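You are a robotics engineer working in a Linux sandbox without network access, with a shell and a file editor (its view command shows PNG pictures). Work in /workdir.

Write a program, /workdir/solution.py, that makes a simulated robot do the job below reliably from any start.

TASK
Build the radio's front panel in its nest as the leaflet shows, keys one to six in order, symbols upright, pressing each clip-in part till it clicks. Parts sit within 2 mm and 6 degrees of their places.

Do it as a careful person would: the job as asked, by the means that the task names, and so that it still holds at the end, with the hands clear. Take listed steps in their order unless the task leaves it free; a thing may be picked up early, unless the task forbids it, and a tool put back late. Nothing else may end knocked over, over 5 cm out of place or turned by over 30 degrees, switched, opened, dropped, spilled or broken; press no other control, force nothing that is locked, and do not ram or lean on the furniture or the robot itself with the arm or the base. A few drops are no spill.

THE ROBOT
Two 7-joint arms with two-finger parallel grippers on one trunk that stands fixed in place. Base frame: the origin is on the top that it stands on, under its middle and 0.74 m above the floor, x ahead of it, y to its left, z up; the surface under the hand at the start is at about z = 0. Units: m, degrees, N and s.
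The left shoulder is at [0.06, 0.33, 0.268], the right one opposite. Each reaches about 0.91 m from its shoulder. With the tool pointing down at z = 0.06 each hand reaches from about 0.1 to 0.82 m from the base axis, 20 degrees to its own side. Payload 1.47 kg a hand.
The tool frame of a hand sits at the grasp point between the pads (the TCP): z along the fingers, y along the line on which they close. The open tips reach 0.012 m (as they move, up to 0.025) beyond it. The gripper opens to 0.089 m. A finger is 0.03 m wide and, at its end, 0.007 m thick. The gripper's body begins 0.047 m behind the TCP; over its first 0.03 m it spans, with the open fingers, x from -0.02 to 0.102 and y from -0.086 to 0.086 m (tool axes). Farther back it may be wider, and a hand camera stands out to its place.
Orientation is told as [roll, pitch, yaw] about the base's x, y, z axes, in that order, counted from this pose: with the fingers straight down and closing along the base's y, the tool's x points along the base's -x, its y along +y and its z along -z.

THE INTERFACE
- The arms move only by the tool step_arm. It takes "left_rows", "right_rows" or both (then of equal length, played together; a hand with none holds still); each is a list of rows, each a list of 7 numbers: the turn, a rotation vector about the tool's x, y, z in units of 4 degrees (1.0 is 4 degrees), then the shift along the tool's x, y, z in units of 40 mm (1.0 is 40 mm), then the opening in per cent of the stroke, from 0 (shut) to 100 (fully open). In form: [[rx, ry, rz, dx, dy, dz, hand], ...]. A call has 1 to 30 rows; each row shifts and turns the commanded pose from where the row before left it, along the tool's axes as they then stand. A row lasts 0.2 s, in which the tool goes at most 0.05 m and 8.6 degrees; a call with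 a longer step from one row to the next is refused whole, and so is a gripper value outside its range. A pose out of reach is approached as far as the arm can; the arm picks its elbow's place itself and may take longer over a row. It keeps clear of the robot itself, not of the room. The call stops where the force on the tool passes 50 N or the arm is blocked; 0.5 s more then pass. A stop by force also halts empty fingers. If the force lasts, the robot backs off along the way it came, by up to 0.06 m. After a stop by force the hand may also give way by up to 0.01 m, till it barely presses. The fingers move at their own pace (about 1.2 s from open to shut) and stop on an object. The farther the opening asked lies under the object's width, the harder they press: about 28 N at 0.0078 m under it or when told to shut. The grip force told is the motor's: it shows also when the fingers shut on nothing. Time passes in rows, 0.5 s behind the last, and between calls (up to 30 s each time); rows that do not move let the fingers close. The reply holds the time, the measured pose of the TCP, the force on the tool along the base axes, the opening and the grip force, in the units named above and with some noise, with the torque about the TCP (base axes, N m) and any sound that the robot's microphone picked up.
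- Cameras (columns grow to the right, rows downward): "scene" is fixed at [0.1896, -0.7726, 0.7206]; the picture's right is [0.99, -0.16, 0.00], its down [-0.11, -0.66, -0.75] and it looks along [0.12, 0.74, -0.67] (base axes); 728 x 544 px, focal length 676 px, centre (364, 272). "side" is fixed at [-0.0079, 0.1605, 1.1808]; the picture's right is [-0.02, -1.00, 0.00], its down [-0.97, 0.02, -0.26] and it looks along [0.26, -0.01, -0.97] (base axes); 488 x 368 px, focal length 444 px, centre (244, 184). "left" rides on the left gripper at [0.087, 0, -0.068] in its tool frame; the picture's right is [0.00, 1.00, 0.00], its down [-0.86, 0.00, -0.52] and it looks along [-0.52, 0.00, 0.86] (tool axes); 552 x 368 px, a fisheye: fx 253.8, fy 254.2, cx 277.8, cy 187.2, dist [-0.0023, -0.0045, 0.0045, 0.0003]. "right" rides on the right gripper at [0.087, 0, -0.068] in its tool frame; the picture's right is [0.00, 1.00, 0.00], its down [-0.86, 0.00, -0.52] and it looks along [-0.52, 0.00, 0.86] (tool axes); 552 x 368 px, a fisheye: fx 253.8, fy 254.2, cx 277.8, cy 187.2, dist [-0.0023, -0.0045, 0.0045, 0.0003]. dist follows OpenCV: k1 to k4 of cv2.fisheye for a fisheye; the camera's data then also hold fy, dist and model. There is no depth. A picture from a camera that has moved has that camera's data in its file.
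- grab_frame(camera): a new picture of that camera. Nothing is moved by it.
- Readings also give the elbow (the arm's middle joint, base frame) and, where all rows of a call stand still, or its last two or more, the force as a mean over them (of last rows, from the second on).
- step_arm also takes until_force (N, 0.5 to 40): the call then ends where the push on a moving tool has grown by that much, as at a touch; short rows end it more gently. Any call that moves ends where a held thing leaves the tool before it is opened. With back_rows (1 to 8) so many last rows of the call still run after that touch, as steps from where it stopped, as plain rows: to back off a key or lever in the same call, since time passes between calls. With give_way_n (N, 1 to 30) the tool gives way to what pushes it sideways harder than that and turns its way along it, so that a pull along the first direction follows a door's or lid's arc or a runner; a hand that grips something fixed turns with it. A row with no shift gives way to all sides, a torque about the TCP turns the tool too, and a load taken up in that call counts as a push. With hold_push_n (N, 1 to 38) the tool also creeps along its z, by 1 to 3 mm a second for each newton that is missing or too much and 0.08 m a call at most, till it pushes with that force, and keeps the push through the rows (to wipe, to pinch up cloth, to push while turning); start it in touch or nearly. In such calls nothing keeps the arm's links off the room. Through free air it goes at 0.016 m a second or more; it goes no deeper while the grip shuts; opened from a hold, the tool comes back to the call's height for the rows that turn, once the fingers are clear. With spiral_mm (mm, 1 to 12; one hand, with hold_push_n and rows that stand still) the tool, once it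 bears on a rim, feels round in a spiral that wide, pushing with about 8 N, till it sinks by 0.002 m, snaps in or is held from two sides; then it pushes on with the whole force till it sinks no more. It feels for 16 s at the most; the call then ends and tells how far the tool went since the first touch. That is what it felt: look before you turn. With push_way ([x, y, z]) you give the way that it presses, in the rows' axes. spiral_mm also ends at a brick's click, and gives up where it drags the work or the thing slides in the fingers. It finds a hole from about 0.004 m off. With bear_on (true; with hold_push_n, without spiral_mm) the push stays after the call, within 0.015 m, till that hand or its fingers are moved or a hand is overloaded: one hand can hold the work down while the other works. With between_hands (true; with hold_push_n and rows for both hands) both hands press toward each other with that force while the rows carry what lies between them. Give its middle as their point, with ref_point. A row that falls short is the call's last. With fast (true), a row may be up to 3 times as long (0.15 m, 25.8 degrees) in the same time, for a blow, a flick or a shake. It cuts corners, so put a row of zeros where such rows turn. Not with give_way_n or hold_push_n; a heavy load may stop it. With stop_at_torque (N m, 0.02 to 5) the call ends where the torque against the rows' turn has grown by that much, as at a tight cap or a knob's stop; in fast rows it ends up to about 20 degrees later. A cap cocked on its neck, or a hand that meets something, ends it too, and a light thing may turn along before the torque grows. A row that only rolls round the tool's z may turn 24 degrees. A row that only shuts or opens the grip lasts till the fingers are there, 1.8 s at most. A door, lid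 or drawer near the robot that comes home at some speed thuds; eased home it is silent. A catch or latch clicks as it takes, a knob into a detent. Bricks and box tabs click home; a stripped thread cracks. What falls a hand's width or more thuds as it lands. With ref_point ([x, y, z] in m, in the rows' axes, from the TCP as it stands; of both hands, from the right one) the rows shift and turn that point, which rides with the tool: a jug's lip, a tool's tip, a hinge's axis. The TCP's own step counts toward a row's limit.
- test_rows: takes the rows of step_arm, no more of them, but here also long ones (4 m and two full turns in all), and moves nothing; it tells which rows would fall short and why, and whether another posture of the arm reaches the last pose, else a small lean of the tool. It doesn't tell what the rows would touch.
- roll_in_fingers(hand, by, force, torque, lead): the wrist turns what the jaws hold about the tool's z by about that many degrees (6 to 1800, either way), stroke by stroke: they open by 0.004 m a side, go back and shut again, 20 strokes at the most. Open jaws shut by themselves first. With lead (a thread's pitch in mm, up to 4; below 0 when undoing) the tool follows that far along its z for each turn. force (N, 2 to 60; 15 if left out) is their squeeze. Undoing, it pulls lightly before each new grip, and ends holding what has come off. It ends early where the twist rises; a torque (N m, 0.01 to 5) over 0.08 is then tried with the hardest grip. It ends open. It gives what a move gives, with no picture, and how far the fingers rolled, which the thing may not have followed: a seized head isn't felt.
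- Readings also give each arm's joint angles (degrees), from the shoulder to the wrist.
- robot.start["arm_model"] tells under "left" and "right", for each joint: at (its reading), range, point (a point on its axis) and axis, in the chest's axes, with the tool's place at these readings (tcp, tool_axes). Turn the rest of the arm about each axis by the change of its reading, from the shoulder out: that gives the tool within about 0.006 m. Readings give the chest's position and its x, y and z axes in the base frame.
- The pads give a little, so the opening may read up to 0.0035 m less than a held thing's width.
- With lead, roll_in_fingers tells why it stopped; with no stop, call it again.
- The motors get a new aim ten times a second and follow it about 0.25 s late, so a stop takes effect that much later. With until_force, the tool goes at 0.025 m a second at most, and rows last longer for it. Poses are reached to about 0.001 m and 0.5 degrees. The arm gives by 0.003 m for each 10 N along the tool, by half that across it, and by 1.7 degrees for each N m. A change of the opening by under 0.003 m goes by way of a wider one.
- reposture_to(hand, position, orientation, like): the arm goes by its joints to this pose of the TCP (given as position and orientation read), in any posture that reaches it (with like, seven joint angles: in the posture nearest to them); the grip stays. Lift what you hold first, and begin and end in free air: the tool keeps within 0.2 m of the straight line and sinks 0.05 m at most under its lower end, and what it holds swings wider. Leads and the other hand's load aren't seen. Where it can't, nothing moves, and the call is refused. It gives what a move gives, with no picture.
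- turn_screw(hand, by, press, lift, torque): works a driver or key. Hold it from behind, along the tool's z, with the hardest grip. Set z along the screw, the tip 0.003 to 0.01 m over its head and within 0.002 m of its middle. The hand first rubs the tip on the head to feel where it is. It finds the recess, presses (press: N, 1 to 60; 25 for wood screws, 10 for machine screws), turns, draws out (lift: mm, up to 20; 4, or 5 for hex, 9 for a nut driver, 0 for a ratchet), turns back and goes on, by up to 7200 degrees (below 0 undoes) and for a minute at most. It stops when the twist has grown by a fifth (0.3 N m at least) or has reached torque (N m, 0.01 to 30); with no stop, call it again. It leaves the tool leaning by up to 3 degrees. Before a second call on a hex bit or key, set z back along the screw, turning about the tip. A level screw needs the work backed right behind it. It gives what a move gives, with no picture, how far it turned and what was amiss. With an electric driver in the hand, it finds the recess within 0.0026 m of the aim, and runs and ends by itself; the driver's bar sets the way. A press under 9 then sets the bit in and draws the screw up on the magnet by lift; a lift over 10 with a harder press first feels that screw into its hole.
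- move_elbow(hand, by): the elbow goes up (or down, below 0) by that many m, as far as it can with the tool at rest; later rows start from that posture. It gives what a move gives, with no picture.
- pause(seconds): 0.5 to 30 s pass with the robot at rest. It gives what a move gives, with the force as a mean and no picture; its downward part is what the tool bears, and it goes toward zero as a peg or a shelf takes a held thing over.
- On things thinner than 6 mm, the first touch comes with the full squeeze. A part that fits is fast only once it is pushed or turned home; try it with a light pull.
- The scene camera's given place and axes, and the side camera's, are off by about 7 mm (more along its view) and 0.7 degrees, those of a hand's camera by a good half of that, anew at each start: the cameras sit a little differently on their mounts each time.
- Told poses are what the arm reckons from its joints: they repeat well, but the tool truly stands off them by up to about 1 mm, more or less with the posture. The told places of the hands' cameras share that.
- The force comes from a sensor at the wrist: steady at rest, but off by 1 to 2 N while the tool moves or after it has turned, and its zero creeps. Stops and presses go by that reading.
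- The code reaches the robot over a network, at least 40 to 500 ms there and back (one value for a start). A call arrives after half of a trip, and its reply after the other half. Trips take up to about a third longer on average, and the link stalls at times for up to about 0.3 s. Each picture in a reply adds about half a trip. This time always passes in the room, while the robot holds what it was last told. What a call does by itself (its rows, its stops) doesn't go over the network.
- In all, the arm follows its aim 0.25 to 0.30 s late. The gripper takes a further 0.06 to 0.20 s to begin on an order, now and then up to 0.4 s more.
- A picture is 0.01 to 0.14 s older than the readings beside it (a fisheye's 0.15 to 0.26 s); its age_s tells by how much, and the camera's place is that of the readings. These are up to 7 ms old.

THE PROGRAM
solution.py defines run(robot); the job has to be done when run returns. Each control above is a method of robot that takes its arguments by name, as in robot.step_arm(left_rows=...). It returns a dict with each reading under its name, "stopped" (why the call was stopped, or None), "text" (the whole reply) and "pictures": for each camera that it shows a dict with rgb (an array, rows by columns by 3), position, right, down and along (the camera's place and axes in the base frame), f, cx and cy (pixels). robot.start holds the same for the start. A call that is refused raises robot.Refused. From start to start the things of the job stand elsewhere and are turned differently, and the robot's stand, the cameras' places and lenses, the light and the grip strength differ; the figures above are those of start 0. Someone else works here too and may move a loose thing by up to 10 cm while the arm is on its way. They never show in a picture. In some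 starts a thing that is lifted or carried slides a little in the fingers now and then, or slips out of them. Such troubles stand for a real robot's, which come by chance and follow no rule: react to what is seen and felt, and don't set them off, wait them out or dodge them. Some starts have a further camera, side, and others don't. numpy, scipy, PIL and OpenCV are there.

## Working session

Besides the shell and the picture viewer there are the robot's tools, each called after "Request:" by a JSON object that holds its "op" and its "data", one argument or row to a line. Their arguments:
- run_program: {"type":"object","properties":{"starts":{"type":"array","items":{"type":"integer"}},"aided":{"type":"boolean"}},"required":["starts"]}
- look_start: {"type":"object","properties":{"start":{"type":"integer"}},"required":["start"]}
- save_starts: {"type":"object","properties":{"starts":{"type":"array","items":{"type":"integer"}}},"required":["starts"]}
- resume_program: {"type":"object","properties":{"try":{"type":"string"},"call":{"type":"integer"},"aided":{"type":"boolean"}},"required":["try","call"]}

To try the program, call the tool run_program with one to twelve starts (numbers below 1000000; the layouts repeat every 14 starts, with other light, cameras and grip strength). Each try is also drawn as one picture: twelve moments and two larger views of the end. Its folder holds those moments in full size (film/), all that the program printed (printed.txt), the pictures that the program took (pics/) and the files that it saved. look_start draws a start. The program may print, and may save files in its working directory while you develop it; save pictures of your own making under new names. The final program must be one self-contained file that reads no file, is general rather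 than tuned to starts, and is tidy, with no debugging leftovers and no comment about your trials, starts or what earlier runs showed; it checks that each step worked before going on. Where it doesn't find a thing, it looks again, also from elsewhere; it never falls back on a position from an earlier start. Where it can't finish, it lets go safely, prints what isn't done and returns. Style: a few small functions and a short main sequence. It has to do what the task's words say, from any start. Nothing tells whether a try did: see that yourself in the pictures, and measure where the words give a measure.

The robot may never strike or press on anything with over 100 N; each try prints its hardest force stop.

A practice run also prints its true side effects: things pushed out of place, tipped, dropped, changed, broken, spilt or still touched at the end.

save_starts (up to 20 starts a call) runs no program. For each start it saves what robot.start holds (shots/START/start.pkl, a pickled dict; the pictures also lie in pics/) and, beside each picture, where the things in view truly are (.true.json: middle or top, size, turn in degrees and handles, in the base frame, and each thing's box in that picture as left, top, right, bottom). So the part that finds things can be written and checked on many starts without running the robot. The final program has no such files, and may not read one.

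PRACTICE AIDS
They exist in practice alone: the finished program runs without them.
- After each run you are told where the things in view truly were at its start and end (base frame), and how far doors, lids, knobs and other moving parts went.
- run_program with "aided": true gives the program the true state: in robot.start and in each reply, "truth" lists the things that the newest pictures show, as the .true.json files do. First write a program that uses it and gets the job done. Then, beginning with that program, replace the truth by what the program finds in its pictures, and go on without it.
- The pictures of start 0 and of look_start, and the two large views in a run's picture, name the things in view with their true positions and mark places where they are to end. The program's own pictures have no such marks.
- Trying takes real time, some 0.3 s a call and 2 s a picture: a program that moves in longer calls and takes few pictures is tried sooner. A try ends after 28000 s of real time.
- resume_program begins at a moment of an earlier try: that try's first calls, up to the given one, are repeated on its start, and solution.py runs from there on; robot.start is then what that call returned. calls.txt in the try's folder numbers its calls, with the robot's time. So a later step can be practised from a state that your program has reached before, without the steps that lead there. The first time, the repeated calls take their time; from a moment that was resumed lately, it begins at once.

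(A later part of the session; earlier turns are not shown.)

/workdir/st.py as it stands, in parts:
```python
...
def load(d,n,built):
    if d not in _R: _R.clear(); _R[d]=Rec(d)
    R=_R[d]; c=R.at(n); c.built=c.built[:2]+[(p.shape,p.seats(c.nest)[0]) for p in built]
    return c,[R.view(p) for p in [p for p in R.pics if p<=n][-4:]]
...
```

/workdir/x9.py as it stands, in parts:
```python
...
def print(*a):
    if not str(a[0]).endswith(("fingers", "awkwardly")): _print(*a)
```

Request:
{"op": "run_program", "data": {
  "starts": [294,295,296,297,298,299,300]
}}

```text
start 294: the program ran to its end; ended at 878 s after 460 calls; force stops 0; side effects: none; picture: runs/042_start294/film.png
truly, at the start (base frame, m): white light guide middle [0.39, -0.192, 0.012], turned -108.0 degrees; silver knob ring middle [0.168, 0.331, 0.004], turned -47.0 degrees; silver knob ring middle [0.135, 0.424, 0.004], turned -3.0 degrees; display middle [0.408, 0.137, 0.007], turned 68.0 degrees; number one key middle [0.149, -0.005, 0.01], turned -47.0 degrees; number two key middle [0.434, 0.045, 0.01], turned -74.0 degrees; number three key middle [0.205, -0.154, 0.01], turned -109.0 degrees; number four key middle [0.2, 0.01, 0.01], turned -120.0 degrees; number five key middle [0.291, -0.115, 0.01], turned -72.0 degrees; number six key middle [0.244, -0.078, 0.01], turned -91.0 degrees; red power key middle [0.175, -0.052, 0.01], turned -65.0 degrees; blue eject key middle [0.174, -0.232, 0.01], turned 47.0 degrees; black bezel middle [0.398, 0.531, 0.009], turned 180.0 degrees; silver slot trim middle [0.361, 0.383, 0.006], turned 56.0 degrees; black fascia knob middle [0.156, 0.078, 0.01], turned 6.0 degrees; black fascia knob middle [0.4, -0.369,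 0.01], turned -71.0 degrees
truly, at the end (base frame, m): white light guide middle [0.303, 0.17, 0.022], turned -90.0 degrees; silver knob ring middle [0.255, 0.074, 0.038], turned -99.0 degrees; silver knob ring middle [0.255, 0.266, 0.038], turned -53.0 degrees; display middle [0.303, 0.17, 0.031], turned -90.0 degrees; number one key middle [0.241, 0.225, 0.03], turned -90.0 degrees; number two key middle [0.241, 0.203, 0.03], turned -90.0 degrees; number three key middle [0.241, 0.181, 0.03], turned -90.0 degrees; number four key middle [0.241, 0.159, 0.03], turned -90.0 degrees; number five key middle [0.241, 0.137, 0.03], turned -90.0 degrees; number six key middle [0.241, 0.115, 0.03], turned -90.0 degrees; red power key middle [0.307, 0.262, 0.03], turned -90.0 degrees; blue eject key middle [0.307, 0.078, 0.03], turned -90.0 degrees; black bezel middle [0.287, 0.17, 0.037], turned -90.0 degrees; silver slot trim middle [0.34, 0.17, 0.04], turned 90.0 degrees; black fascia knob middle [0.255, 0.074, 0.048], turned -44.0 degrees; black fascia knob middle [0.255, 0.266, 0.048], turned -12.0 degrees
key 3: it is not in the fingers
key 3: the fingers met something
key 3: it lies awkwardly
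The front panel is built.

start 295: the program ran to its end; ended at 865 s after 413 calls; force stops 0; side effects: none; picture: runs/042_start295/film.png
truly, at the start (base frame, m): white light guide middle [0.616, -0.361, 0.012], turned -58.0 degrees; silver knob ring middle [-0.065, -0.116, 0.004], turned 173.0 degrees; silver knob ring middle [0.085, -0.146, 0.004], turned 110.0 degrees; display middle [0.709, -0.264, 0.007], turned 179.0 degrees; number one key middle [0.389, -0.352, 0.01], turned -96.0 degrees; number two key middle [0.426, -0.12, 0.01], turned -76.0 degrees; number three key middle [0.537, -0.275, 0.01], turned -133.0 degrees; number four key middle [0.353, -0.388, 0.01], turned -72.0 degrees; number five key middle [0.42, -0.291, 0.01], turned 37.0 degrees; number six key middle [0.547, -0.23, 0.01], turned -40.0 degrees; red power key middle [0.347, -0.455, 0.01], turned -30.0 degrees; blue eject key middle [0.511, -0.491, 0.01], turned -45.0 degrees; black bezel middle [0.188, 0.206, 0.009], turned 20.0 degrees; silver slot trim middle [0.171, -0.307, 0.006], turned -54.0 degrees; black fascia knob middle [0.479, -0.537, 0.01], turned 165.0 degrees; black fascia knob middle [0.269, -0.392, 0.01], turned -12.0 degrees
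truly, at the end (base frame, m): white light guide middle [0.306, -0.161, 0.022], turned -45.0 degrees; silver knob ring middle [0.34, -0.263, 0.038], turned 91.0 degrees; silver knob ring middle [0.204, -0.126, 0.038], turned 85.0 degrees; display middle [0.306, -0.16, 0.031], turned -45.0 degrees; number one key middle [0.223, -0.165, 0.03], turned -45.0 degrees; number two key middle [0.239, -0.181, 0.03], turned -45.0 degrees; number three key middle [0.255, -0.197, 0.03], turned -45.0 degrees; number four key middle [0.27, -0.212, 0.03], turned -45.0 degrees; number five key middle [0.286, -0.228, 0.03], turned -45.0 degrees; number six key middle [0.301, -0.243, 0.03], turned -45.0 degrees; red power key middle [0.244, -0.093, 0.03], turned -45.0 degrees; blue eject key middle [0.374, -0.223, 0.03], turned -45.0 degrees; black bezel middle [0.295, -0.172, 0.037], turned -45.0 degrees; silver slot trim middle [0.332, -0.134, 0.04], turned -45.0 degrees; black fascia knob middle [0.204, -0.127, 0.048], turned -113.0 degrees; black fascia knob middle [0.34, -0.262, 0.048], turned 27.0 degrees
slot trim: it lies awkwardly
The front panel is built.

start 296: the program ran to its end; ended at 1021 s after 519 calls; force stops 0; side effects: none; picture: runs/042_start296/film.png
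truly, at the start (base frame, m): white light guide middle [0.4, -0.118, 0.008], turned -89.0 degrees; silver knob ring middle [0.164, 0.352, 0.004], turned -138.0 degrees; silver knob ring middle [0.251, 0.559, 0.004], turned -37.0 degrees; display middle [0.067, -0.109, 0.007], turned 60.0 degrees; number one key middle [0.139, 0.024, 0.01], turned -176.0 degrees; number two key middle [0.331, 0.004, 0.01], turned -98.0 degrees; number three key middle [0.207, -0.082, 0.01], turned -92.0 degrees; number four key middle [0.278, -0.057, 0.01], turned -66.0 degrees; number five key middle [0.348, -0.095, 0.01], turned -93.0 degrees; number six key middle [0.239, -0.105, 0.01], turned -83.0 degrees; red power key middle [0.267, -0.188, 0.01], turned -117.0 degrees; blue eject key middle [0.206, -0.164, 0.01], turned -74.0 degrees; black bezel middle [0.367, 0.465, 0.009], turned -90.0 degrees; silver slot trim middle [0.386, 0.02, 0.006], turned -105.0 degrees; black fascia knob middle [0.512, -0.306, 0.01], turned 180.0 degrees; black fascia knob middle [0.479, -0.122, 0.01], turned 3.0 degrees
truly, at the end (base frame, m): white light guide middle [0.303, 0.17, 0.022], turned -90.0 degrees; silver knob ring middle [0.256, 0.266, 0.038], turned -154.0 degrees; silver knob ring middle [0.256, 0.074, 0.038], turned -123.0 degrees; display middle [0.303, 0.17, 0.031], turned -90.0 degrees; number one key middle [0.241, 0.225, 0.03], turned -90.0 degrees; number two key middle [0.241, 0.203, 0.03], turned -90.0 degrees; number three key middle [0.241, 0.181, 0.03], turned -89.0 degrees; number four key middle [0.241, 0.159, 0.03], turned -89.0 degrees; number five key middle [0.241, 0.137, 0.03], turned -89.0 degrees; number six key middle [0.241, 0.115, 0.03], turned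 -89.0 degrees; red power key middle [0.307, 0.262, 0.03], turned -90.0 degrees; blue eject key middle [0.307, 0.078, 0.03], turned -90.0 degrees; black bezel middle [0.287, 0.17, 0.037], turned -90.0 degrees; silver slot trim middle [0.34, 0.17, 0.04], turned -90.0 degrees; black fascia knob middle [0.255, 0.074, 0.048], turned -19.0 degrees; black fascia knob middle [0.255, 0.266, 0.048], turned -10.0 degrees
display: it is not in the fingers
right ring: it is not in the fingers
right knob: it is not in the fingers
right knob: it lies awkwardly
The front panel is built.

start 297: the program ran to its end; ended at 848 s after 450 calls; force stops 0; side effects: none; picture: runs/042_start297/film.png
truly, at the start (base frame, m): white light guide middle [0.371, -0.213, 0.012], turned -91.0 degrees; silver knob ring middle [0.215, 0.478, 0.004], turned 162.0 degrees; silver knob ring middle [0.233, 0.619, 0.004], turned -136.0 degrees; display middle [0.436, 0.058, 0.007], turned -94.0 degrees; number one key middle [0.135, -0.053, 0.01], turned 68.0 degrees; number two key middle [0.329, -0.027, 0.01], turned -99.0 degrees; number three key middle [0.307, -0.153, 0.01], turned 89.0 degrees; number four key middle [0.224, -0.057, 0.01], turned -96.0 degrees; number five key middle [0.144, -0.145, 0.01], turned -84.0 degrees; number six key middle [0.327, -0.095, 0.01], turned -64.0 degrees; red power key middle [0.259, -0.118, 0.01], turned -60.0 degrees; blue eject key middle [0.386, -0.048, 0.01], turned -49.0 degrees; black bezel middle [0.405, 0.502, 0.009], turned -93.0 degrees; silver slot trim middle [0.15, 0.259, 0.006], turned -76.0 degrees; black fascia knob middle [0.374, -0.113, 0.01], turned -27.0 degrees; black fascia knob middle [0.494,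 -0.121, 0.01], turned 104.0 degrees
truly, at the end (base frame, m): white light guide middle [0.303, 0.17, 0.022], turned -90.0 degrees; silver knob ring middle [0.256, 0.074, 0.038], turned -4.0 degrees; silver knob ring middle [0.255, 0.266, 0.038], turned 99.0 degrees; display middle [0.303, 0.17, 0.031], turned -90.0 degrees; number one key middle [0.241, 0.225, 0.03], turned -90.0 degrees; number two key middle [0.241, 0.203, 0.03], turned -90.0 degrees; number three key middle [0.241, 0.181, 0.03], turned -90.0 degrees; number four key middle [0.241, 0.159, 0.03], turned -90.0 degrees; number five key middle [0.241, 0.137, 0.03], turned -90.0 degrees; number six key middle [0.241, 0.115, 0.03], turned -90.0 degrees; red power key middle [0.307, 0.262, 0.03], turned -90.0 degrees; blue eject key middle [0.307, 0.078, 0.03], turned -90.0 degrees; black bezel middle [0.287, 0.17, 0.037], turned -90.0 degrees; silver slot trim middle [0.34, 0.17, 0.04], turned -90.0 degrees; black fascia knob middle [0.255, 0.266, 0.048], turned 24.0 degrees; black fascia knob middle [0.255, 0.074, 0.048], turned 145.0 degrees
key 1: it lies awkwardly
key 3: it is not in the fingers
The front panel is built.

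start 298: the program ran to its end; ended at 728 s after 394 calls; force stops 0; side effects: none; picture: runs/042_start298/film.png
truly, at the start (base frame, m): white light guide middle [0.39, -0.199, 0.012], turned -87.0 degrees; silver knob ring middle [0.137, 0.212, 0.004], turned -174.0 degrees; silver knob ring middle [0.426, 0.321, 0.004], turned -35.0 degrees; display middle [0.098, -0.128, 0.007], turned -136.0 degrees; number one key middle [0.179, -0.006, 0.01], turned -161.0 degrees; number two key middle [0.214, -0.003, 0.01], turned -111.0 degrees; number three key middle [0.354, -0.079, 0.01], turned -111.0 degrees; number four key middle [0.142, -0.014, 0.01], turned -58.0 degrees; number five key middle [0.219, -0.143, 0.01], turned -69.0 degrees; number six key middle [0.288, -0.026, 0.01], turned -75.0 degrees; red power key middle [0.204, -0.216, 0.01], turned -108.0 degrees; blue eject key middle [0.306, -0.227, 0.01], turned -99.0 degrees; black bezel middle [0.548, 0.467, 0.009], turned 13.0 degrees; silver slot trim middle [0.284, 0.441, 0.006], turned -168.0 degrees; black fascia knob middle [0.374, -0.029, 0.01], turned 151.0 degrees; black fascia knob middle [0.466, -0.271, 0.01], turned -47.0 degrees
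truly, at the end (base frame, m): white light guide middle [0.303, 0.17, 0.022], turned -90.0 degrees; silver knob ring middle [0.255, 0.074, 0.038], turned -173.0 degrees; silver knob ring middle [0.255, 0.266, 0.038], turned -141.0 degrees; display middle [0.303, 0.17, 0.031], turned -90.0 degrees; number one key middle [0.241, 0.225, 0.03], turned -90.0 degrees; number two key middle [0.241, 0.203, 0.03], turned -90.0 degrees; number three key middle [0.241, 0.181, 0.03], turned -90.0 degrees; number four key middle [0.241, 0.159, 0.03], turned -90.0 degrees; number five key middle [0.241, 0.137, 0.03], turned -90.0 degrees; number six key middle [0.241, 0.115, 0.03], turned -90.0 degrees; red power key middle [0.307, 0.262, 0.03], turned -90.0 degrees; blue eject key middle [0.307, 0.078, 0.03], turned -90.0 degrees; black bezel middle [0.287, 0.17, 0.037], turned -90.0 degrees; silver slot trim middle [0.34, 0.17, 0.04], turned 90.0 degrees; black fascia knob middle [0.255, 0.266, 0.048], turned -158.0 degrees; black fascia knob middle [0.255, 0.074, 0.048], turned -164.0 degrees
left knob: the fingers met something
The front panel is built.

start 299: the program ran to its end; ended at 765 s after 384 calls; force stops 0; side effects: none; picture: runs/042_start299/film.png
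truly, at the start (base frame, m): white light guide middle [0.394, -0.193, 0.012], turned -91.0 degrees; silver knob ring middle [0.14, 0.263, 0.004], turned -141.0 degrees; silver knob ring middle [0.242, 0.541, 0.004], turned -147.0 degrees; display middle [0.382, -0.075, 0.007], turned 89.0 degrees; number one key middle [0.4, 0.046, 0.01], turned -94.0 degrees; number two key middle [0.219, -0.033, 0.01], turned -84.0 degrees; number three key middle [0.194, -0.12, 0.01], turned -110.0 degrees; number four key middle [0.161, 0.119, 0.01], turned -89.0 degrees; number five key middle [0.235, -0.132, 0.01], turned -95.0 degrees; number six key middle [0.259, -0.019, 0.01], turned -103.0 degrees; red power key middle [0.305, -0.096, 0.01], turned -93.0 degrees; blue eject key middle [0.26, -0.229, 0.01], turned -71.0 degrees; black bezel middle [0.451, 0.414, 0.009], turned 7.0 degrees; silver slot trim middle [0.284, 0.692, 0.006], turned 132.0 degrees; black fascia knob middle [0.244, -0.296, 0.01], turned 149.0 degrees; black fascia knob middle [0.512, -0.277, 0.01], turned 121.0 degrees
truly, at the end (base frame, m): white light guide middle [0.303, 0.17, 0.022], turned -90.0 degrees; silver knob ring middle [0.256, 0.266, 0.038], turned -124.0 degrees; silver knob ring middle [0.255, 0.073, 0.038], turned 88.0 degrees; display middle [0.303, 0.17, 0.031], turned -90.0 degrees; number one key middle [0.241, 0.225, 0.03], turned -90.0 degrees; number two key middle [0.241, 0.203, 0.03], turned -90.0 degrees; number three key middle [0.241, 0.181, 0.03], turned -90.0 degrees; number four key middle [0.241, 0.159, 0.03], turned -90.0 degrees; number five key middle [0.241, 0.137, 0.03], turned -90.0 degrees; number six key middle [0.241, 0.115, 0.03], turned -90.0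 degrees; red power key middle [0.307, 0.262, 0.03], turned -90.0 degrees; blue eject key middle [0.307, 0.078, 0.03], turned -90.0 degrees; black bezel middle [0.287, 0.17, 0.037], turned -90.0 degrees; silver slot trim middle [0.34, 0.17, 0.04], turned 90.0 degrees; black fascia knob middle [0.255, 0.074, 0.048], turned 156.0 degrees; black fascia knob middle [0.255, 0.266, 0.048], turned -160.0 degrees
The front panel is built.

start 300: the program ran to its end; ended at 806 s after 397 calls; force stops 0; side effects: none; picture: runs/042_start300/film.png
truly, at the start (base frame, m): white light guide middle [0.609, -0.3, 0.007], turned -21.0 degrees; silver knob ring middle [0.44, -0.047, 0.004], turned -89.0 degrees; silver knob ring middle [0.112, -0.234, 0.004], turned 83.0 degrees; display middle [0.331, -0.471, 0.007], turned 33.0 degrees; number one key middle [0.517, -0.262, 0.01], turned -121.0 degrees; number two key middle [0.425, -0.35, 0.01], turned -33.0 degrees; number three key middle [0.478, -0.272, 0.01], turned -30.0 degrees; number four key middle [0.254, -0.339, 0.01], turned 36.0 degrees; number five key middle [0.387, -0.408, 0.01], turned -76.0 degrees; number six key middle [0.539, -0.213, 0.01], turned -10.0 degrees; red power key middle [0.568, -0.443, 0.01], turned -24.0 degrees; blue eject key middle [0.458, -0.472, 0.01], turned -61.0 degrees; black bezel middle [0.155, 0.124, 0.009], turned -66.0 degrees; silver slot trim middle [-0.056, -0.095, 0.006], turned 96.0 degrees; black fascia knob middle [0.233, -0.286, 0.01], turned 106.0 degrees; black fascia knob middle [0.551, -0.53, 0.01], turned -168.0 degrees
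truly, at the end (base frame, m): white light guide middle [0.306, -0.16, 0.022], turned -45.0 degrees; silver knob ring middle [0.34, -0.263, 0.038], turned -100.0 degrees; silver knob ring middle [0.205, -0.127, 0.038], turned 51.0 degrees; display middle [0.306, -0.16, 0.031], turned -45.0 degrees; number one key middle [0.223, -0.165, 0.03], turned -45.0 degrees; number two key middle [0.239, -0.181, 0.03], turned -45.0 degrees; number three key middle [0.255, -0.197, 0.03], turned -45.0 degrees; number four key middle [0.27, -0.212, 0.03], turned -45.0 degrees; number five key middle [0.286, -0.228, 0.03], turned -45.0 degrees; number six key middle [0.301, -0.243, 0.03], turned -45.0 degrees; red power key middle [0.244, -0.093, 0.03], turned -45.0 degrees; blue eject key middle [0.374, -0.223, 0.03], turned -45.0 degrees; black bezel middle [0.295, -0.172, 0.037], turned -45.0 degrees; silver slot trim middle [0.332, -0.134, 0.04], turned 135.0 degrees; black fascia knob middle [0.204, -0.127, 0.048], turned 163.0 degrees; black fascia knob middle [0.34, -0.262, 0.048], turned -161.0 degrees
The front panel is built.
```

Request:
{"op": "run_program", "data": {
  "starts": [301,302,303,304,305,306,307]
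}}

```text
start 301: the program ran to its end; ended at 1041 s after 503 calls; force stops 0; side effects: none; picture: runs/043_start301/film.png
truly, at the start (base frame, m): white light guide middle [0.387, -0.118, 0.008], turned -98.0 degrees; silver knob ring middle [0.21, 0.479, 0.004], turned -124.0 degrees; silver knob ring middle [0.301, 0.542, 0.004], turned -37.0 degrees; display middle [0.521, -0.084, 0.007], turned -4.0 degrees; number one key middle [0.181, -0.048, 0.01], turned -151.0 degrees; number two key middle [0.351, -0.015, 0.01], turned -73.0 degrees; number three key middle [0.432, -0.009, 0.01], turned -48.0 degrees; number four key middle [0.166, 0.046, 0.01], turned -96.0 degrees; number five key middle [0.152, -0.108, 0.01], turned -81.0 degrees; number six key middle [0.441, 0.031, 0.01], turned -58.0 degrees; red power key middle [0.231, -0.23, 0.01], turned -131.0 degrees; blue eject key middle [0.207, -0.148, 0.01], turned -23.0 degrees; black bezel middle [0.473, 0.49, 0.009], turned 5.0 degrees; silver slot trim middle [0.062, 0.483, 0.006], turned -80.0 degrees; black fascia knob middle [0.117, -0.019, 0.01], turned 96.0 degrees; black fascia knob middle [0.321, -0.288, 0.01], turned 62.0 degrees
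truly, at the end (base frame, m): white light guide middle [0.303, 0.17, 0.022], turned -90.0 degrees; silver knob ring middle [0.255, 0.266, 0.038], turned -141.0 degrees; silver knob ring middle [0.255, 0.074, 0.038], turned -134.0 degrees; display middle [0.303, 0.17, 0.031], turned -90.0 degrees; number one key middle [0.241, 0.225, 0.03], turned -90.0 degrees; number two key middle [0.241, 0.203, 0.03], turned -90.0 degrees; number three key middle [0.241, 0.181, 0.03], turned -90.0 degrees; number four key middle [0.241, 0.159, 0.03], turned -90.0 degrees; number five key middle [0.241, 0.137, 0.03], turned -90.0 degrees; number six key middle [0.241, 0.115, 0.03], turned -90.0 degrees; red power key middle [0.307, 0.262, 0.03], turned -90.0 degrees; blue eject key middle [0.307, 0.078, 0.03], turned -90.0 degrees; black bezel middle [0.287, 0.17, 0.037], turned -90.0 degrees; silver slot trim middle [0.34, 0.15, 0.042], turned -90.0 degrees; black fascia knob middle [0.255, 0.074, 0.048], turned 61.0 degrees; black fascia knob middle [0.255, 0.266, 0.048], turned 95.0 degrees
display: it lies awkwardly
slot trim: no hand can get there
slot trim: a click is missing, though every part has been pressed home
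The front panel is built.

start 302: the program ran to its end; ended at 942 s after 414 calls; force stops 0; side effects: none; picture: runs/043_start302/film.png
truly, at the start (base frame, m): white light guide middle [0.637, -0.375, 0.012], turned -57.0 degrees; silver knob ring middle [-0.173, 0.023, 0.004], turned 67.0 degrees; silver knob ring middle [0.026, -0.097, 0.004], turned 27.0 degrees; display middle [0.239, -0.369, 0.007], turned 30.0 degrees; number one key middle [0.327, -0.376, 0.01], turned -15.0 degrees; number two key middle [0.488, -0.231, 0.01], turned -47.0 degrees; number three key middle [0.416, -0.372, 0.01], turned -51.0 degrees; number four key middle [0.442, -0.294, 0.01], turned -7.0 degrees; number five key middle [0.465, -0.261, 0.01], turned -126.0 degrees; number six key middle [0.523, -0.35, 0.01], turned -69.0 degrees; red power key middle [0.602, -0.435, 0.01], turned -115.0 degrees; blue eject key middle [0.544, -0.312, 0.01], turned 140.0 degrees; black bezel middle [0.154, 0.129, 0.009], turned -37.0 degrees; silver slot trim middle [0.368, -0.084, 0.006], turned -25.0 degrees; black fascia knob middle [0.343, -0.518, 0.01], turned -27.0 degrees; black fascia knob middle [0.402, -0.451, 0.01], turned 173.0 degrees
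truly, at the end (base frame, m): white light guide middle [0.306, -0.16, 0.022], turned -45.0 degrees; silver knob ring middle [0.204, -0.126, 0.038], turned -36.0 degrees; silver knob ring middle [0.34, -0.262, 0.038], turned -91.0 degrees; display middle [0.306, -0.16, 0.031], turned -45.0 degrees; number one key middle [0.223, -0.165, 0.03], turned -45.0 degrees; number two key middle [0.239, -0.181, 0.03], turned -45.0 degrees; number three key middle [0.255, -0.197, 0.03], turned -45.0 degrees; number four key middle [0.27, -0.212, 0.03], turned -45.0 degrees; number five key middle [0.286, -0.228, 0.03], turned -45.0 degrees; number six key middle [0.301, -0.243, 0.03], turned -45.0 degrees; red power key middle [0.244, -0.093, 0.03], turned -45.0 degrees; blue eject key middle [0.374, -0.223, 0.03], turned -45.0 degrees; black bezel middle [0.295, -0.172, 0.037], turned -45.0 degrees; silver slot trim middle [0.332, -0.134, 0.04], turned -45.0 degrees; black fascia knob middle [0.34, -0.262, 0.048], turned 16.0 degrees; black fascia knob middle [0.204, -0.127, 0.048], turned -145.0 degrees
The front panel is built.

start 303: the program ran to its end; ended at 773 s after 400 calls; force stops 0; side effects: none; picture: runs/043_start303/film.png
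truly, at the start (base frame, m): white light guide middle [0.481, -0.195, 0.002], turned -110.0 degrees; silver knob ring middle [0.179, 0.341, 0.004], turned -157.0 degrees; silver knob ring middle [0.243, 0.425, 0.004], turned 20.0 degrees; display middle [0.131, -0.014, 0.007], turned 89.0 degrees; number one key middle [0.226, -0.095, 0.01], turned -93.0 degrees; number two key middle [0.436, 0.079, 0.01], turned -70.0 degrees; number three key middle [0.295, -0.008, 0.01], turned -76.0 degrees; number four key middle [0.241, -0.025, 0.01], turned -64.0 degrees; number five key middle [0.275, -0.125, 0.01], turned -106.0 degrees; number six key middle [0.401, -0.093, 0.01], turned -62.0 degrees; red power key middle [0.332, -0.194, 0.01], turned -165.0 degrees; blue eject key middle [0.442, -0.087, 0.01], turned -68.0 degrees; black bezel middle [0.435, 0.588, 0.009], turned -174.0 degrees; silver slot trim middle [0.426, 0.248, 0.006], turned 114.0 degrees; black fascia knob middle [0.127, -0.139, 0.01], turned -123.0 degrees; black fascia knob middle [0.392, -0.042, 0.01], turned -166.0 degrees
truly, at the end (base frame, m): white light guide middle [0.303, 0.17, 0.022], turned -90.0 degrees; silver knob ring middle [0.255, 0.073, 0.038], turned -176.0 degrees; silver knob ring middle [0.255, 0.266, 0.038], turned -33.0 degrees; display middle [0.303, 0.17, 0.031], turned -90.0 degrees; number one key middle [0.241, 0.225, 0.03], turned -90.0 degrees; number two key middle [0.241, 0.203, 0.03], turned -89.0 degrees; number three key middle [0.241, 0.181, 0.03], turned -90.0 degrees; number four key middle [0.241, 0.159, 0.03], turned -89.0 degrees; number five key middle [0.241, 0.137, 0.03], turned -90.0 degrees; number six key middle [0.241, 0.115, 0.03],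 turned -89.0 degrees; red power key middle [0.307, 0.262, 0.03], turned -90.0 degrees; blue eject key middle [0.307, 0.078, 0.03], turned -89.0 degrees; black bezel middle [0.287, 0.17, 0.037], turned -90.0 degrees; silver slot trim middle [0.34, 0.17, 0.04], turned 90.0 degrees; black fascia knob middle [0.255, 0.074, 0.048], turned 160.0 degrees; black fascia knob middle [0.255, 0.266, 0.048], turned -147.0 degrees
display: it lies awkwardly
key 1: it has been moved
The front panel is built.

start 304: the program ran to its end; ended at 659 s after 358 calls; force stops 0; side effects: none; picture: runs/043_start304/film.png
truly, at the start (base frame, m): white light guide middle [0.364, -0.189, 0.012], turned -90.0 degrees; silver knob ring middle [0.196, 0.613, 0.004], turned 1.0 degrees; silver knob ring middle [0.167, 0.327, 0.004], turned 166.0 degrees; display middle [0.422, -0.01, 0.007], turned -111.0 degrees; number one key middle [0.163, -0.057, 0.01], turned 96.0 degrees; number two key middle [0.415, 0.078, 0.01], turned -93.0 degrees; number three key middle [0.355, -0.019, 0.01], turned -86.0 degrees; number four key middle [0.32, -0.004, 0.01], turned -74.0 degrees; number five key middle [0.209, -0.12, 0.01], turned -138.0 degrees; number six key middle [0.329, -0.085, 0.01], turned -70.0 degrees; red power key middle [0.256, -0.145, 0.01], turned -70.0 degrees; blue eject key middle [0.202, -0.18, 0.01], turned -90.0 degrees; black bezel middle [0.363, 0.444, 0.009], turned -169.0 degrees; silver slot trim middle [0.341, 0.655, 0.006], turned -126.0 degrees; black fascia knob middle [0.502, -0.125, 0.01], turned -22.0 degrees; black fascia knob middle [0.104, 0.015, 0.01], turned 176.0 degrees
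truly, at the end (base frame, m): white light guide middle [0.303, 0.17, 0.022], turned -90.0 degrees; silver knob ring middle [0.255, 0.073, 0.038], turned -143.0 degrees; silver knob ring middle [0.256, 0.266, 0.038], turned 149.0 degrees; display middle [0.303, 0.17, 0.031], turned -90.0 degrees; number one key middle [0.241, 0.225, 0.03], turned -90.0 degrees; number two key middle [0.241, 0.203, 0.03], turned -90.0 degrees; number three key middle [0.241, 0.181, 0.03], turned -90.0 degrees; number four key middle [0.241, 0.159, 0.03], turned -90.0 degrees; number five key middle [0.241, 0.137, 0.03], turned -90.0 degrees; number six key middle [0.241, 0.115, 0.03], turned -90.0 degrees; red power key middle [0.307, 0.262, 0.03], turned -90.0 degrees; blue eject key middle [0.307, 0.078, 0.03], turned -90.0 degrees; black bezel middle [0.287, 0.17, 0.037], turned -90.0 degrees; silver slot trim middle [0.34, 0.17, 0.04], turned 90.0 degrees; black fascia knob middle [0.255, 0.074, 0.048], turned 13.0 degrees; black fascia knob middle [0.255, 0.266, 0.048], turned -155.0 degrees
The front panel is built.

start 305: the program ran to its end; ended at 668 s after 365 calls; force stops 0; side effects: none; picture: runs/043_start305/film.png
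truly, at the start (base frame, m): white light guide middle [0.388, -0.18, 0.012], turned -91.0 degrees; silver knob ring middle [0.253, 0.423, 0.004], turned -168.0 degrees; silver knob ring middle [0.142, 0.567, 0.004], turned -100.0 degrees; display middle [0.408, -0.045, 0.007], turned 84.0 degrees; number one key middle [0.211, -0.066, 0.01], turned -82.0 degrees; number two key middle [0.436, 0.058, 0.01], turned -126.0 degrees; number three key middle [0.256, -0.08, 0.01], turned -83.0 degrees; number four key middle [0.257, -0.026, 0.01], turned -83.0 degrees; number five key middle [0.216, -0.147, 0.01], turned -91.0 degrees; number six key middle [0.346, -0.051, 0.01], turned -71.0 degrees; red power key middle [0.147, -0.138, 0.01], turned -78.0 degrees; blue eject key middle [0.319, -0.163, 0.01], turned -80.0 degrees; black bezel middle [0.533, 0.469, 0.009], turned 55.0 degrees; silver slot trim middle [0.248, 0.571, 0.006], turned 102.0 degrees; black fascia knob middle [0.146, 0.037, 0.01], turned -94.0 degrees; black fascia knob middle [0.158, -0.086, 0.01], turned -113.0 degrees
truly, at the end (base frame, m): white light guide middle [0.303, 0.17, 0.022], turned -90.0 degrees; silver knob ring middle [0.255, 0.074, 0.038], turned 100.0 degrees; silver knob ring middle [0.255, 0.266, 0.038], turned -155.0 degrees; display middle [0.303, 0.17, 0.031], turned -90.0 degrees; number one key middle [0.241, 0.225, 0.03], turned -90.0 degrees; number two key middle [0.241, 0.203, 0.03], turned -90.0 degrees; number three key middle [0.241, 0.181, 0.03], turned -89.0 degrees; number four key middle [0.241, 0.159, 0.03], turned -90.0 degrees; number five key middle [0.241, 0.137, 0.03], turned -90.0 degrees; number six key middle [0.241, 0.115, 0.03], turned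 -90.0 degrees; red power key middle [0.307, 0.262, 0.03], turned -90.0 degrees; blue eject key middle [0.307, 0.078, 0.03], turned -89.0 degrees; black bezel middle [0.287, 0.17, 0.037], turned -90.0 degrees; silver slot trim middle [0.34, 0.17, 0.04], turned 90.0 degrees; black fascia knob middle [0.255, 0.074, 0.048], turned -129.0 degrees; black fascia knob middle [0.255, 0.266, 0.048], turned 163.0 degrees
The front panel is built.

start 306: the program ran to its end; ended at 658 s after 365 calls; force stops 0; side effects: none; picture: runs/043_start306/film.png
truly, at the start (base frame, m): white light guide middle [0.376, -0.184, 0.012], turned -94.0 degrees; silver knob ring middle [0.419, 0.208, 0.004], turned -74.0 degrees; silver knob ring middle [0.221, 0.623, 0.004], turned -122.0 degrees; display middle [0.115, 0.205, 0.007], turned -122.0 degrees; number one key middle [0.375, -0.027, 0.01], turned -73.0 degrees; number two key middle [0.423, 0.046, 0.01], turned -113.0 degrees; number three key middle [0.223, -0.138, 0.01], turned 62.0 degrees; number four key middle [0.161, 0.082, 0.01], turned -66.0 degrees; number five key middle [0.369, -0.094, 0.01], turned -107.0 degrees; number six key middle [0.309, -0.117, 0.01], turned -64.0 degrees; red power key middle [0.295, -0.165, 0.01], turned -77.0 degrees; blue eject key middle [0.209, -0.085, 0.01], turned 107.0 degrees; black bezel middle [0.393, 0.472, 0.009], turned -92.0 degrees; silver slot trim middle [0.19, 0.431, 0.006], turned 11.0 degrees; black fascia knob middle [0.417, -0.076, 0.01], turned -120.0 degrees; black fascia knob middle [0.156, -0.143, 0.01], turned -125.0 degrees
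truly, at the end (base frame, m): white light guide middle [0.303, 0.17, 0.022], turned -90.0 degrees; silver knob ring middle [0.255, 0.266, 0.038], turned -75.0 degrees; silver knob ring middle [0.255, 0.074, 0.038], turned 110.0 degrees; display middle [0.303, 0.17, 0.031], turned -90.0 degrees; number one key middle [0.241, 0.225, 0.03], turned -90.0 degrees; number two key middle [0.241, 0.203, 0.03], turned -90.0 degrees; number three key middle [0.241, 0.181, 0.03], turned -90.0 degrees; number four key middle [0.241, 0.159, 0.03], turned -90.0 degrees; number five key middle [0.241, 0.137, 0.03], turned -90.0 degrees; number six key middle [0.241, 0.115, 0.03], turned -90.0 degrees; red power key middle [0.307, 0.262, 0.03], turned -90.0 degrees; blue eject key middle [0.307, 0.078, 0.03], turned -90.0 degrees; black bezel middle [0.287, 0.17, 0.037], turned -90.0 degrees; silver slot trim middle [0.34, 0.17, 0.04], turned -90.0 degrees; black fascia knob middle [0.255, 0.074, 0.048], turned -99.0 degrees; black fascia knob middle [0.255, 0.266, 0.048], turned -94.0 degrees
The front panel is built.

start 307: the program ran to its end; ended at 858 s after 427 calls; force stops 0; side effects: none; picture: runs/043_start307/film.png
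truly, at the start (base frame, m): white light guide middle [0.624, -0.362, 0.012], turned -55.0 degrees; silver knob ring middle [-0.069, -0.06, 0.004], turned -172.0 degrees; silver knob ring middle [-0.046, 0.225, 0.004], turned 177.0 degrees; display middle [0.414, -0.093, 0.007], turned 163.0 degrees; number one key middle [0.388, -0.403, 0.01], turned -44.0 degrees; number two key middle [0.512, -0.253, 0.01], turned -58.0 degrees; number three key middle [0.447, -0.307, 0.01], turned -16.0 degrees; number four key middle [0.411, -0.322, 0.01], turned -15.0 degrees; number five key middle [0.394, -0.478, 0.01], turned -155.0 degrees; number six key middle [0.372, -0.345, 0.01], turned -21.0 degrees; red power key middle [0.495, -0.387, 0.01], turned -15.0 degrees; blue eject key middle [0.534, -0.32, 0.01], turned -38.0 degrees; black bezel middle [0.13, 0.096, 0.009], turned 150.0 degrees; silver slot trim middle [-0.037, -0.155, 0.006], turned 17.0 degrees; black fascia knob middle [0.569, -0.488, 0.01], turned -12.0 degrees; black fascia knob middle [0.608, -0.255, 0.01], turned -52.0 degrees
truly, at the end (base frame, m): white light guide middle [0.306, -0.16, 0.022], turned -45.0 degrees; silver knob ring middle [0.204, -0.126, 0.038], turned 35.0 degrees; silver knob ring middle [0.34, -0.262, 0.038], turned -62.0 degrees; display middle [0.306, -0.161, 0.031], turned -45.0 degrees; number one key middle [0.223, -0.165, 0.03], turned -45.0 degrees; number two key middle [0.239, -0.181, 0.03], turned -45.0 degrees; number three key middle [0.255, -0.197, 0.03], turned -45.0 degrees; number four key middle [0.27, -0.212, 0.03], turned -45.0 degrees; number five key middle [0.286, -0.228, 0.03], turned -45.0 degrees; number six key middle [0.301, -0.243,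 0.03], turned -45.0 degrees; red power key middle [0.244, -0.093, 0.03], turned -45.0 degrees; blue eject key middle [0.374, -0.223, 0.03], turned -45.0 degrees; black bezel middle [0.295, -0.172, 0.037], turned -45.0 degrees; silver slot trim middle [0.332, -0.134, 0.04], turned 135.0 degrees; black fascia knob middle [0.204, -0.127, 0.048], turned 14.0 degrees; black fascia knob middle [0.34, -0.262, 0.048], turned -57.0 degrees
left ring: no hand can get there
The front panel is built.
```

View /workdir/runs/042_start296/film.png

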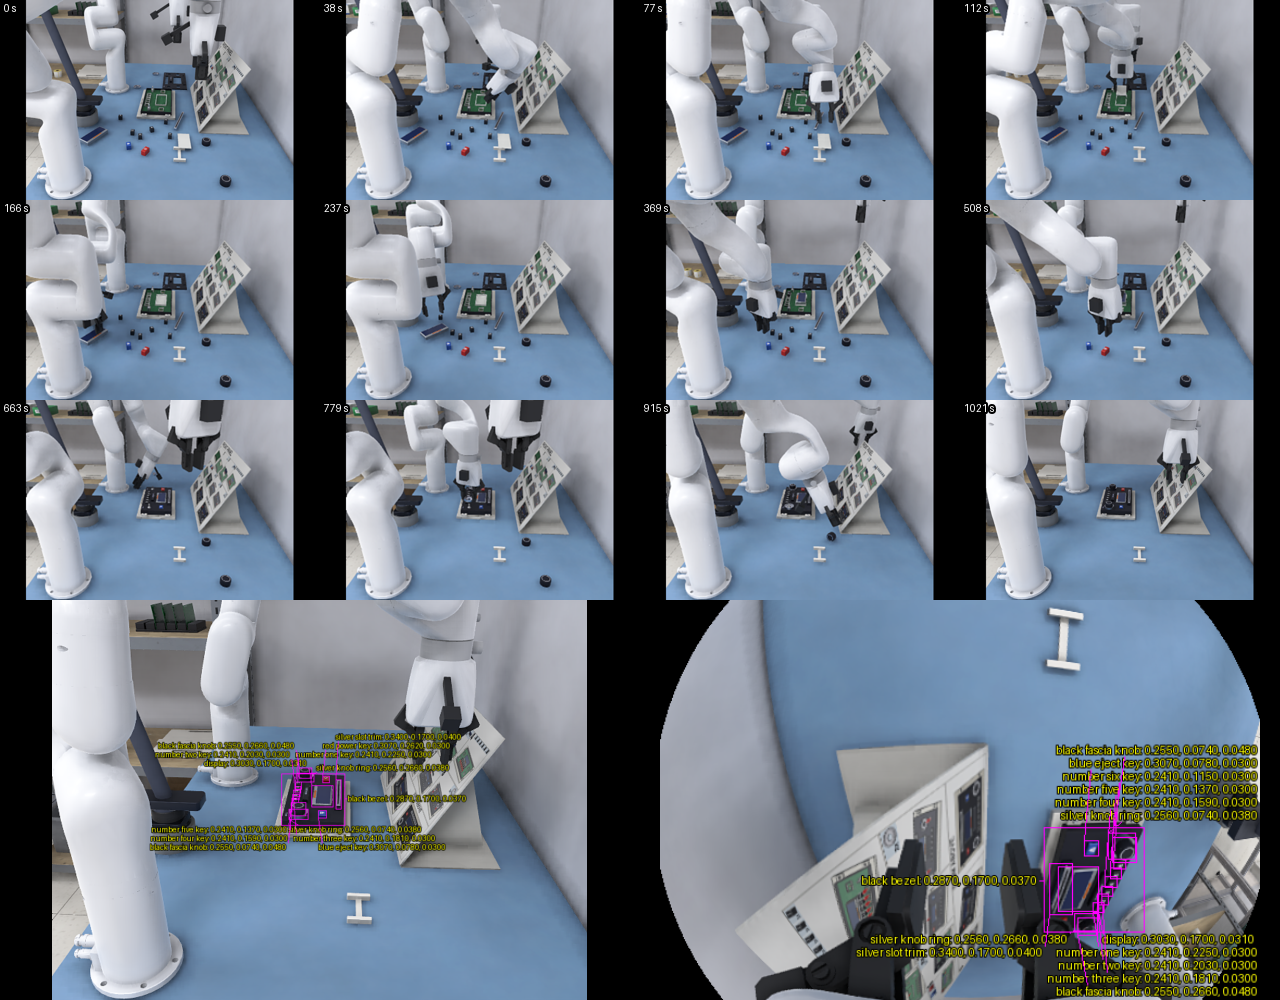

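```bash
cd /workdir && R=runs/043_start301 && python3 - <<'E'
import glob,json
R='runs/043_start301'
fs=[f for f in sorted(glob.glob(R+'/pics/*.json')) if '/000_' not in f]
calls=[l.split() for l in open(R+'/calls.txt')]
k=0; line=''
for c in calls:
    if c[3]=='grab_frame':
        j=json.load(open(fs[k])); k+=1
        if int(c[0])>300: print(line); line=''; print(c[0],c[1],'pic',k,fs[k-1][-14:],j['position'],j['along'])
    elif int(c[0])>300 and c[3]!='pause': line+=f' {c[0]}{c[3][0]}@{c[1]}'
E
```

```text
 301r@606.4
303 607.8 pic 50 349_right.json [0.606, -0.304, 0.3398] [-0.0422, 0.2558, -0.9658]
 304r@613.0
306 614.4 pic 51 352_right.json [0.517, 0.051, 0.1667] [-0.2475, 0.0899, -0.9647]
 307r@619.8
309 621.2 pic 52 /355_left.json [0.06, 0.6176, 0.3402] [0.2623, -0.0042, -0.965]
 310r@625.1
312 626.5 pic 53 /358_left.json [0.0618, 0.4823, 0.1677] [0.2489, 0.0878, -0.9646]
 313r@632.3 314s@633.4
316 634.9 pic 54 /363_left.json [0.038, 0.6221, 0.1231] [0.1535, -0.8623, -0.4826]
 317s@636.6 318s@639.2 319s@640.7 320s@642.7 321r@645.2 322r@648.6 323r@649.6 324s@651.6 325s@652.5 326s@655.1 327s@657.2 328s@659.5 329s@662.8 330s@676.4 331s@678.4 332s@680.8 333s@683.5 334s@685.2 335s@686.7 336r@688.6 337s@690.0 338s@691.0 339s@695.0 340s@697.4 341s@700.4 342s@703.8 343s@705.1 344r@706.2 345s@707.1 346s@708.1 347s@712.1 348s@714.5 349s@717.5 350s@720.9 351s@722.2 352r@723.4 353s@724.4 354s@725.5 355s@729.9 356s@732.2 357s@734.9 358s@738.1 359s@739.4 360r@740.6 361s@741.6 362s@742.8 363s@747.1 364s@749.3 365s@751.8 366s@754.8 367s@756.1 368r@757.6 369s@758.6 370s@759.7 371s@764.1 372s@766.2 373s@769.0 374s@772.2 375s@773.6 376r@776.0 377s@777.8 378s@778.9 379s@783.4 380s@785.8 381s@788.6 382s@792.0 383s@793.4 384r@795.0 385s@795.9 386s@797.1 387s@801.5 388s@803.6 389s@806.3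 390s@809.3 391s@810.6 392r@811.8 393s@812.7 394s@813.9 395s@818.3 396s@820.4 397s@823.1 398s@826.1 399s@827.5 400r@829.5 401r@832.3 402s@834.4 403s@835.6 404s@840.2 405s@843.0 406s@846.5 407s@850.9 408s@852.2 409r@853.6 410s@854.5 411s@855.7 412s@860.1 413s@862.7 414s@866.1 415s@870.0 416s@871.4 417r@872.8 418s@873.8 419s@875.0 420s@879.5 421s@882.3 422s@886.0 423s@890.4 424s@891.8 425r@893.3 426s@894.3 427s@895.6 428s@900.1 429s@902.9 430s@906.1 431s@910.0 432s@911.3 433r@915.5
435 916.9 pic 55 /488_left.json [0.1749, 0.49, 0.1324] [0.4866, -0.1795, -0.855]
 436r@919.2 437s@921.0
439 922.4 pic 56 /492_left.json [0.1575, 0.4982, 0.1882] [0.2631, -0.0945, -0.9601]
 440s@924.1 441s@926.7 442s@928.3 443s@930.2 444r@932.4 445r@934.6 446s@936.5 447s@937.5 448s@940.1 449s@941.7 450s@943.2 451r@946.4
453 947.8 pic 57 /507_left.json [0.2652, 0.5421, 0.1323] [0.5179, -0.001, -0.8554]
 454r@950.5 455s@951.9
457 953.3 pic 58 /511_left.json [0.2158, 0.533, 0.1652] [0.5178, 0.0537, -0.8538]
 458s@955.2 459s@957.7 460s@959.3 461s@961.2 462r@964.1 463s@966.0 464s@967.0 465s@969.8 466s@971.0 467s@972.5 468r@975.1
470 976.5 pic 59 525_right.json [0.2926, -0.3103, 0.1381] [0.3986, 0.3304, -0.8555]
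 471r@979.2 472s@980.7
474 982.1 pic 60 529_right.json [0.269, -0.3563, 0.1722] [0.3095, 0.4146, -0.8558]
 475s@984.0 476s@986.5 477s@987.9 478s@989.9 479r@992.7 480r@995.3 481s@996.7 482s@997.6 483s@1002.6 484s@1004.4 485s@1005.9 486r@1012.1
488 1013.5 pic 61 543_right.json [0.1167, -0.0186, 0.1836] [0.1332, -0.2244, -0.9653]
 489r@1016.2 490s@1017.3
492 1018.7 pic 62 547_right.json [0.0857, 0.0207, 0.1954] [0.1711, -0.2203, -0.9603]
```

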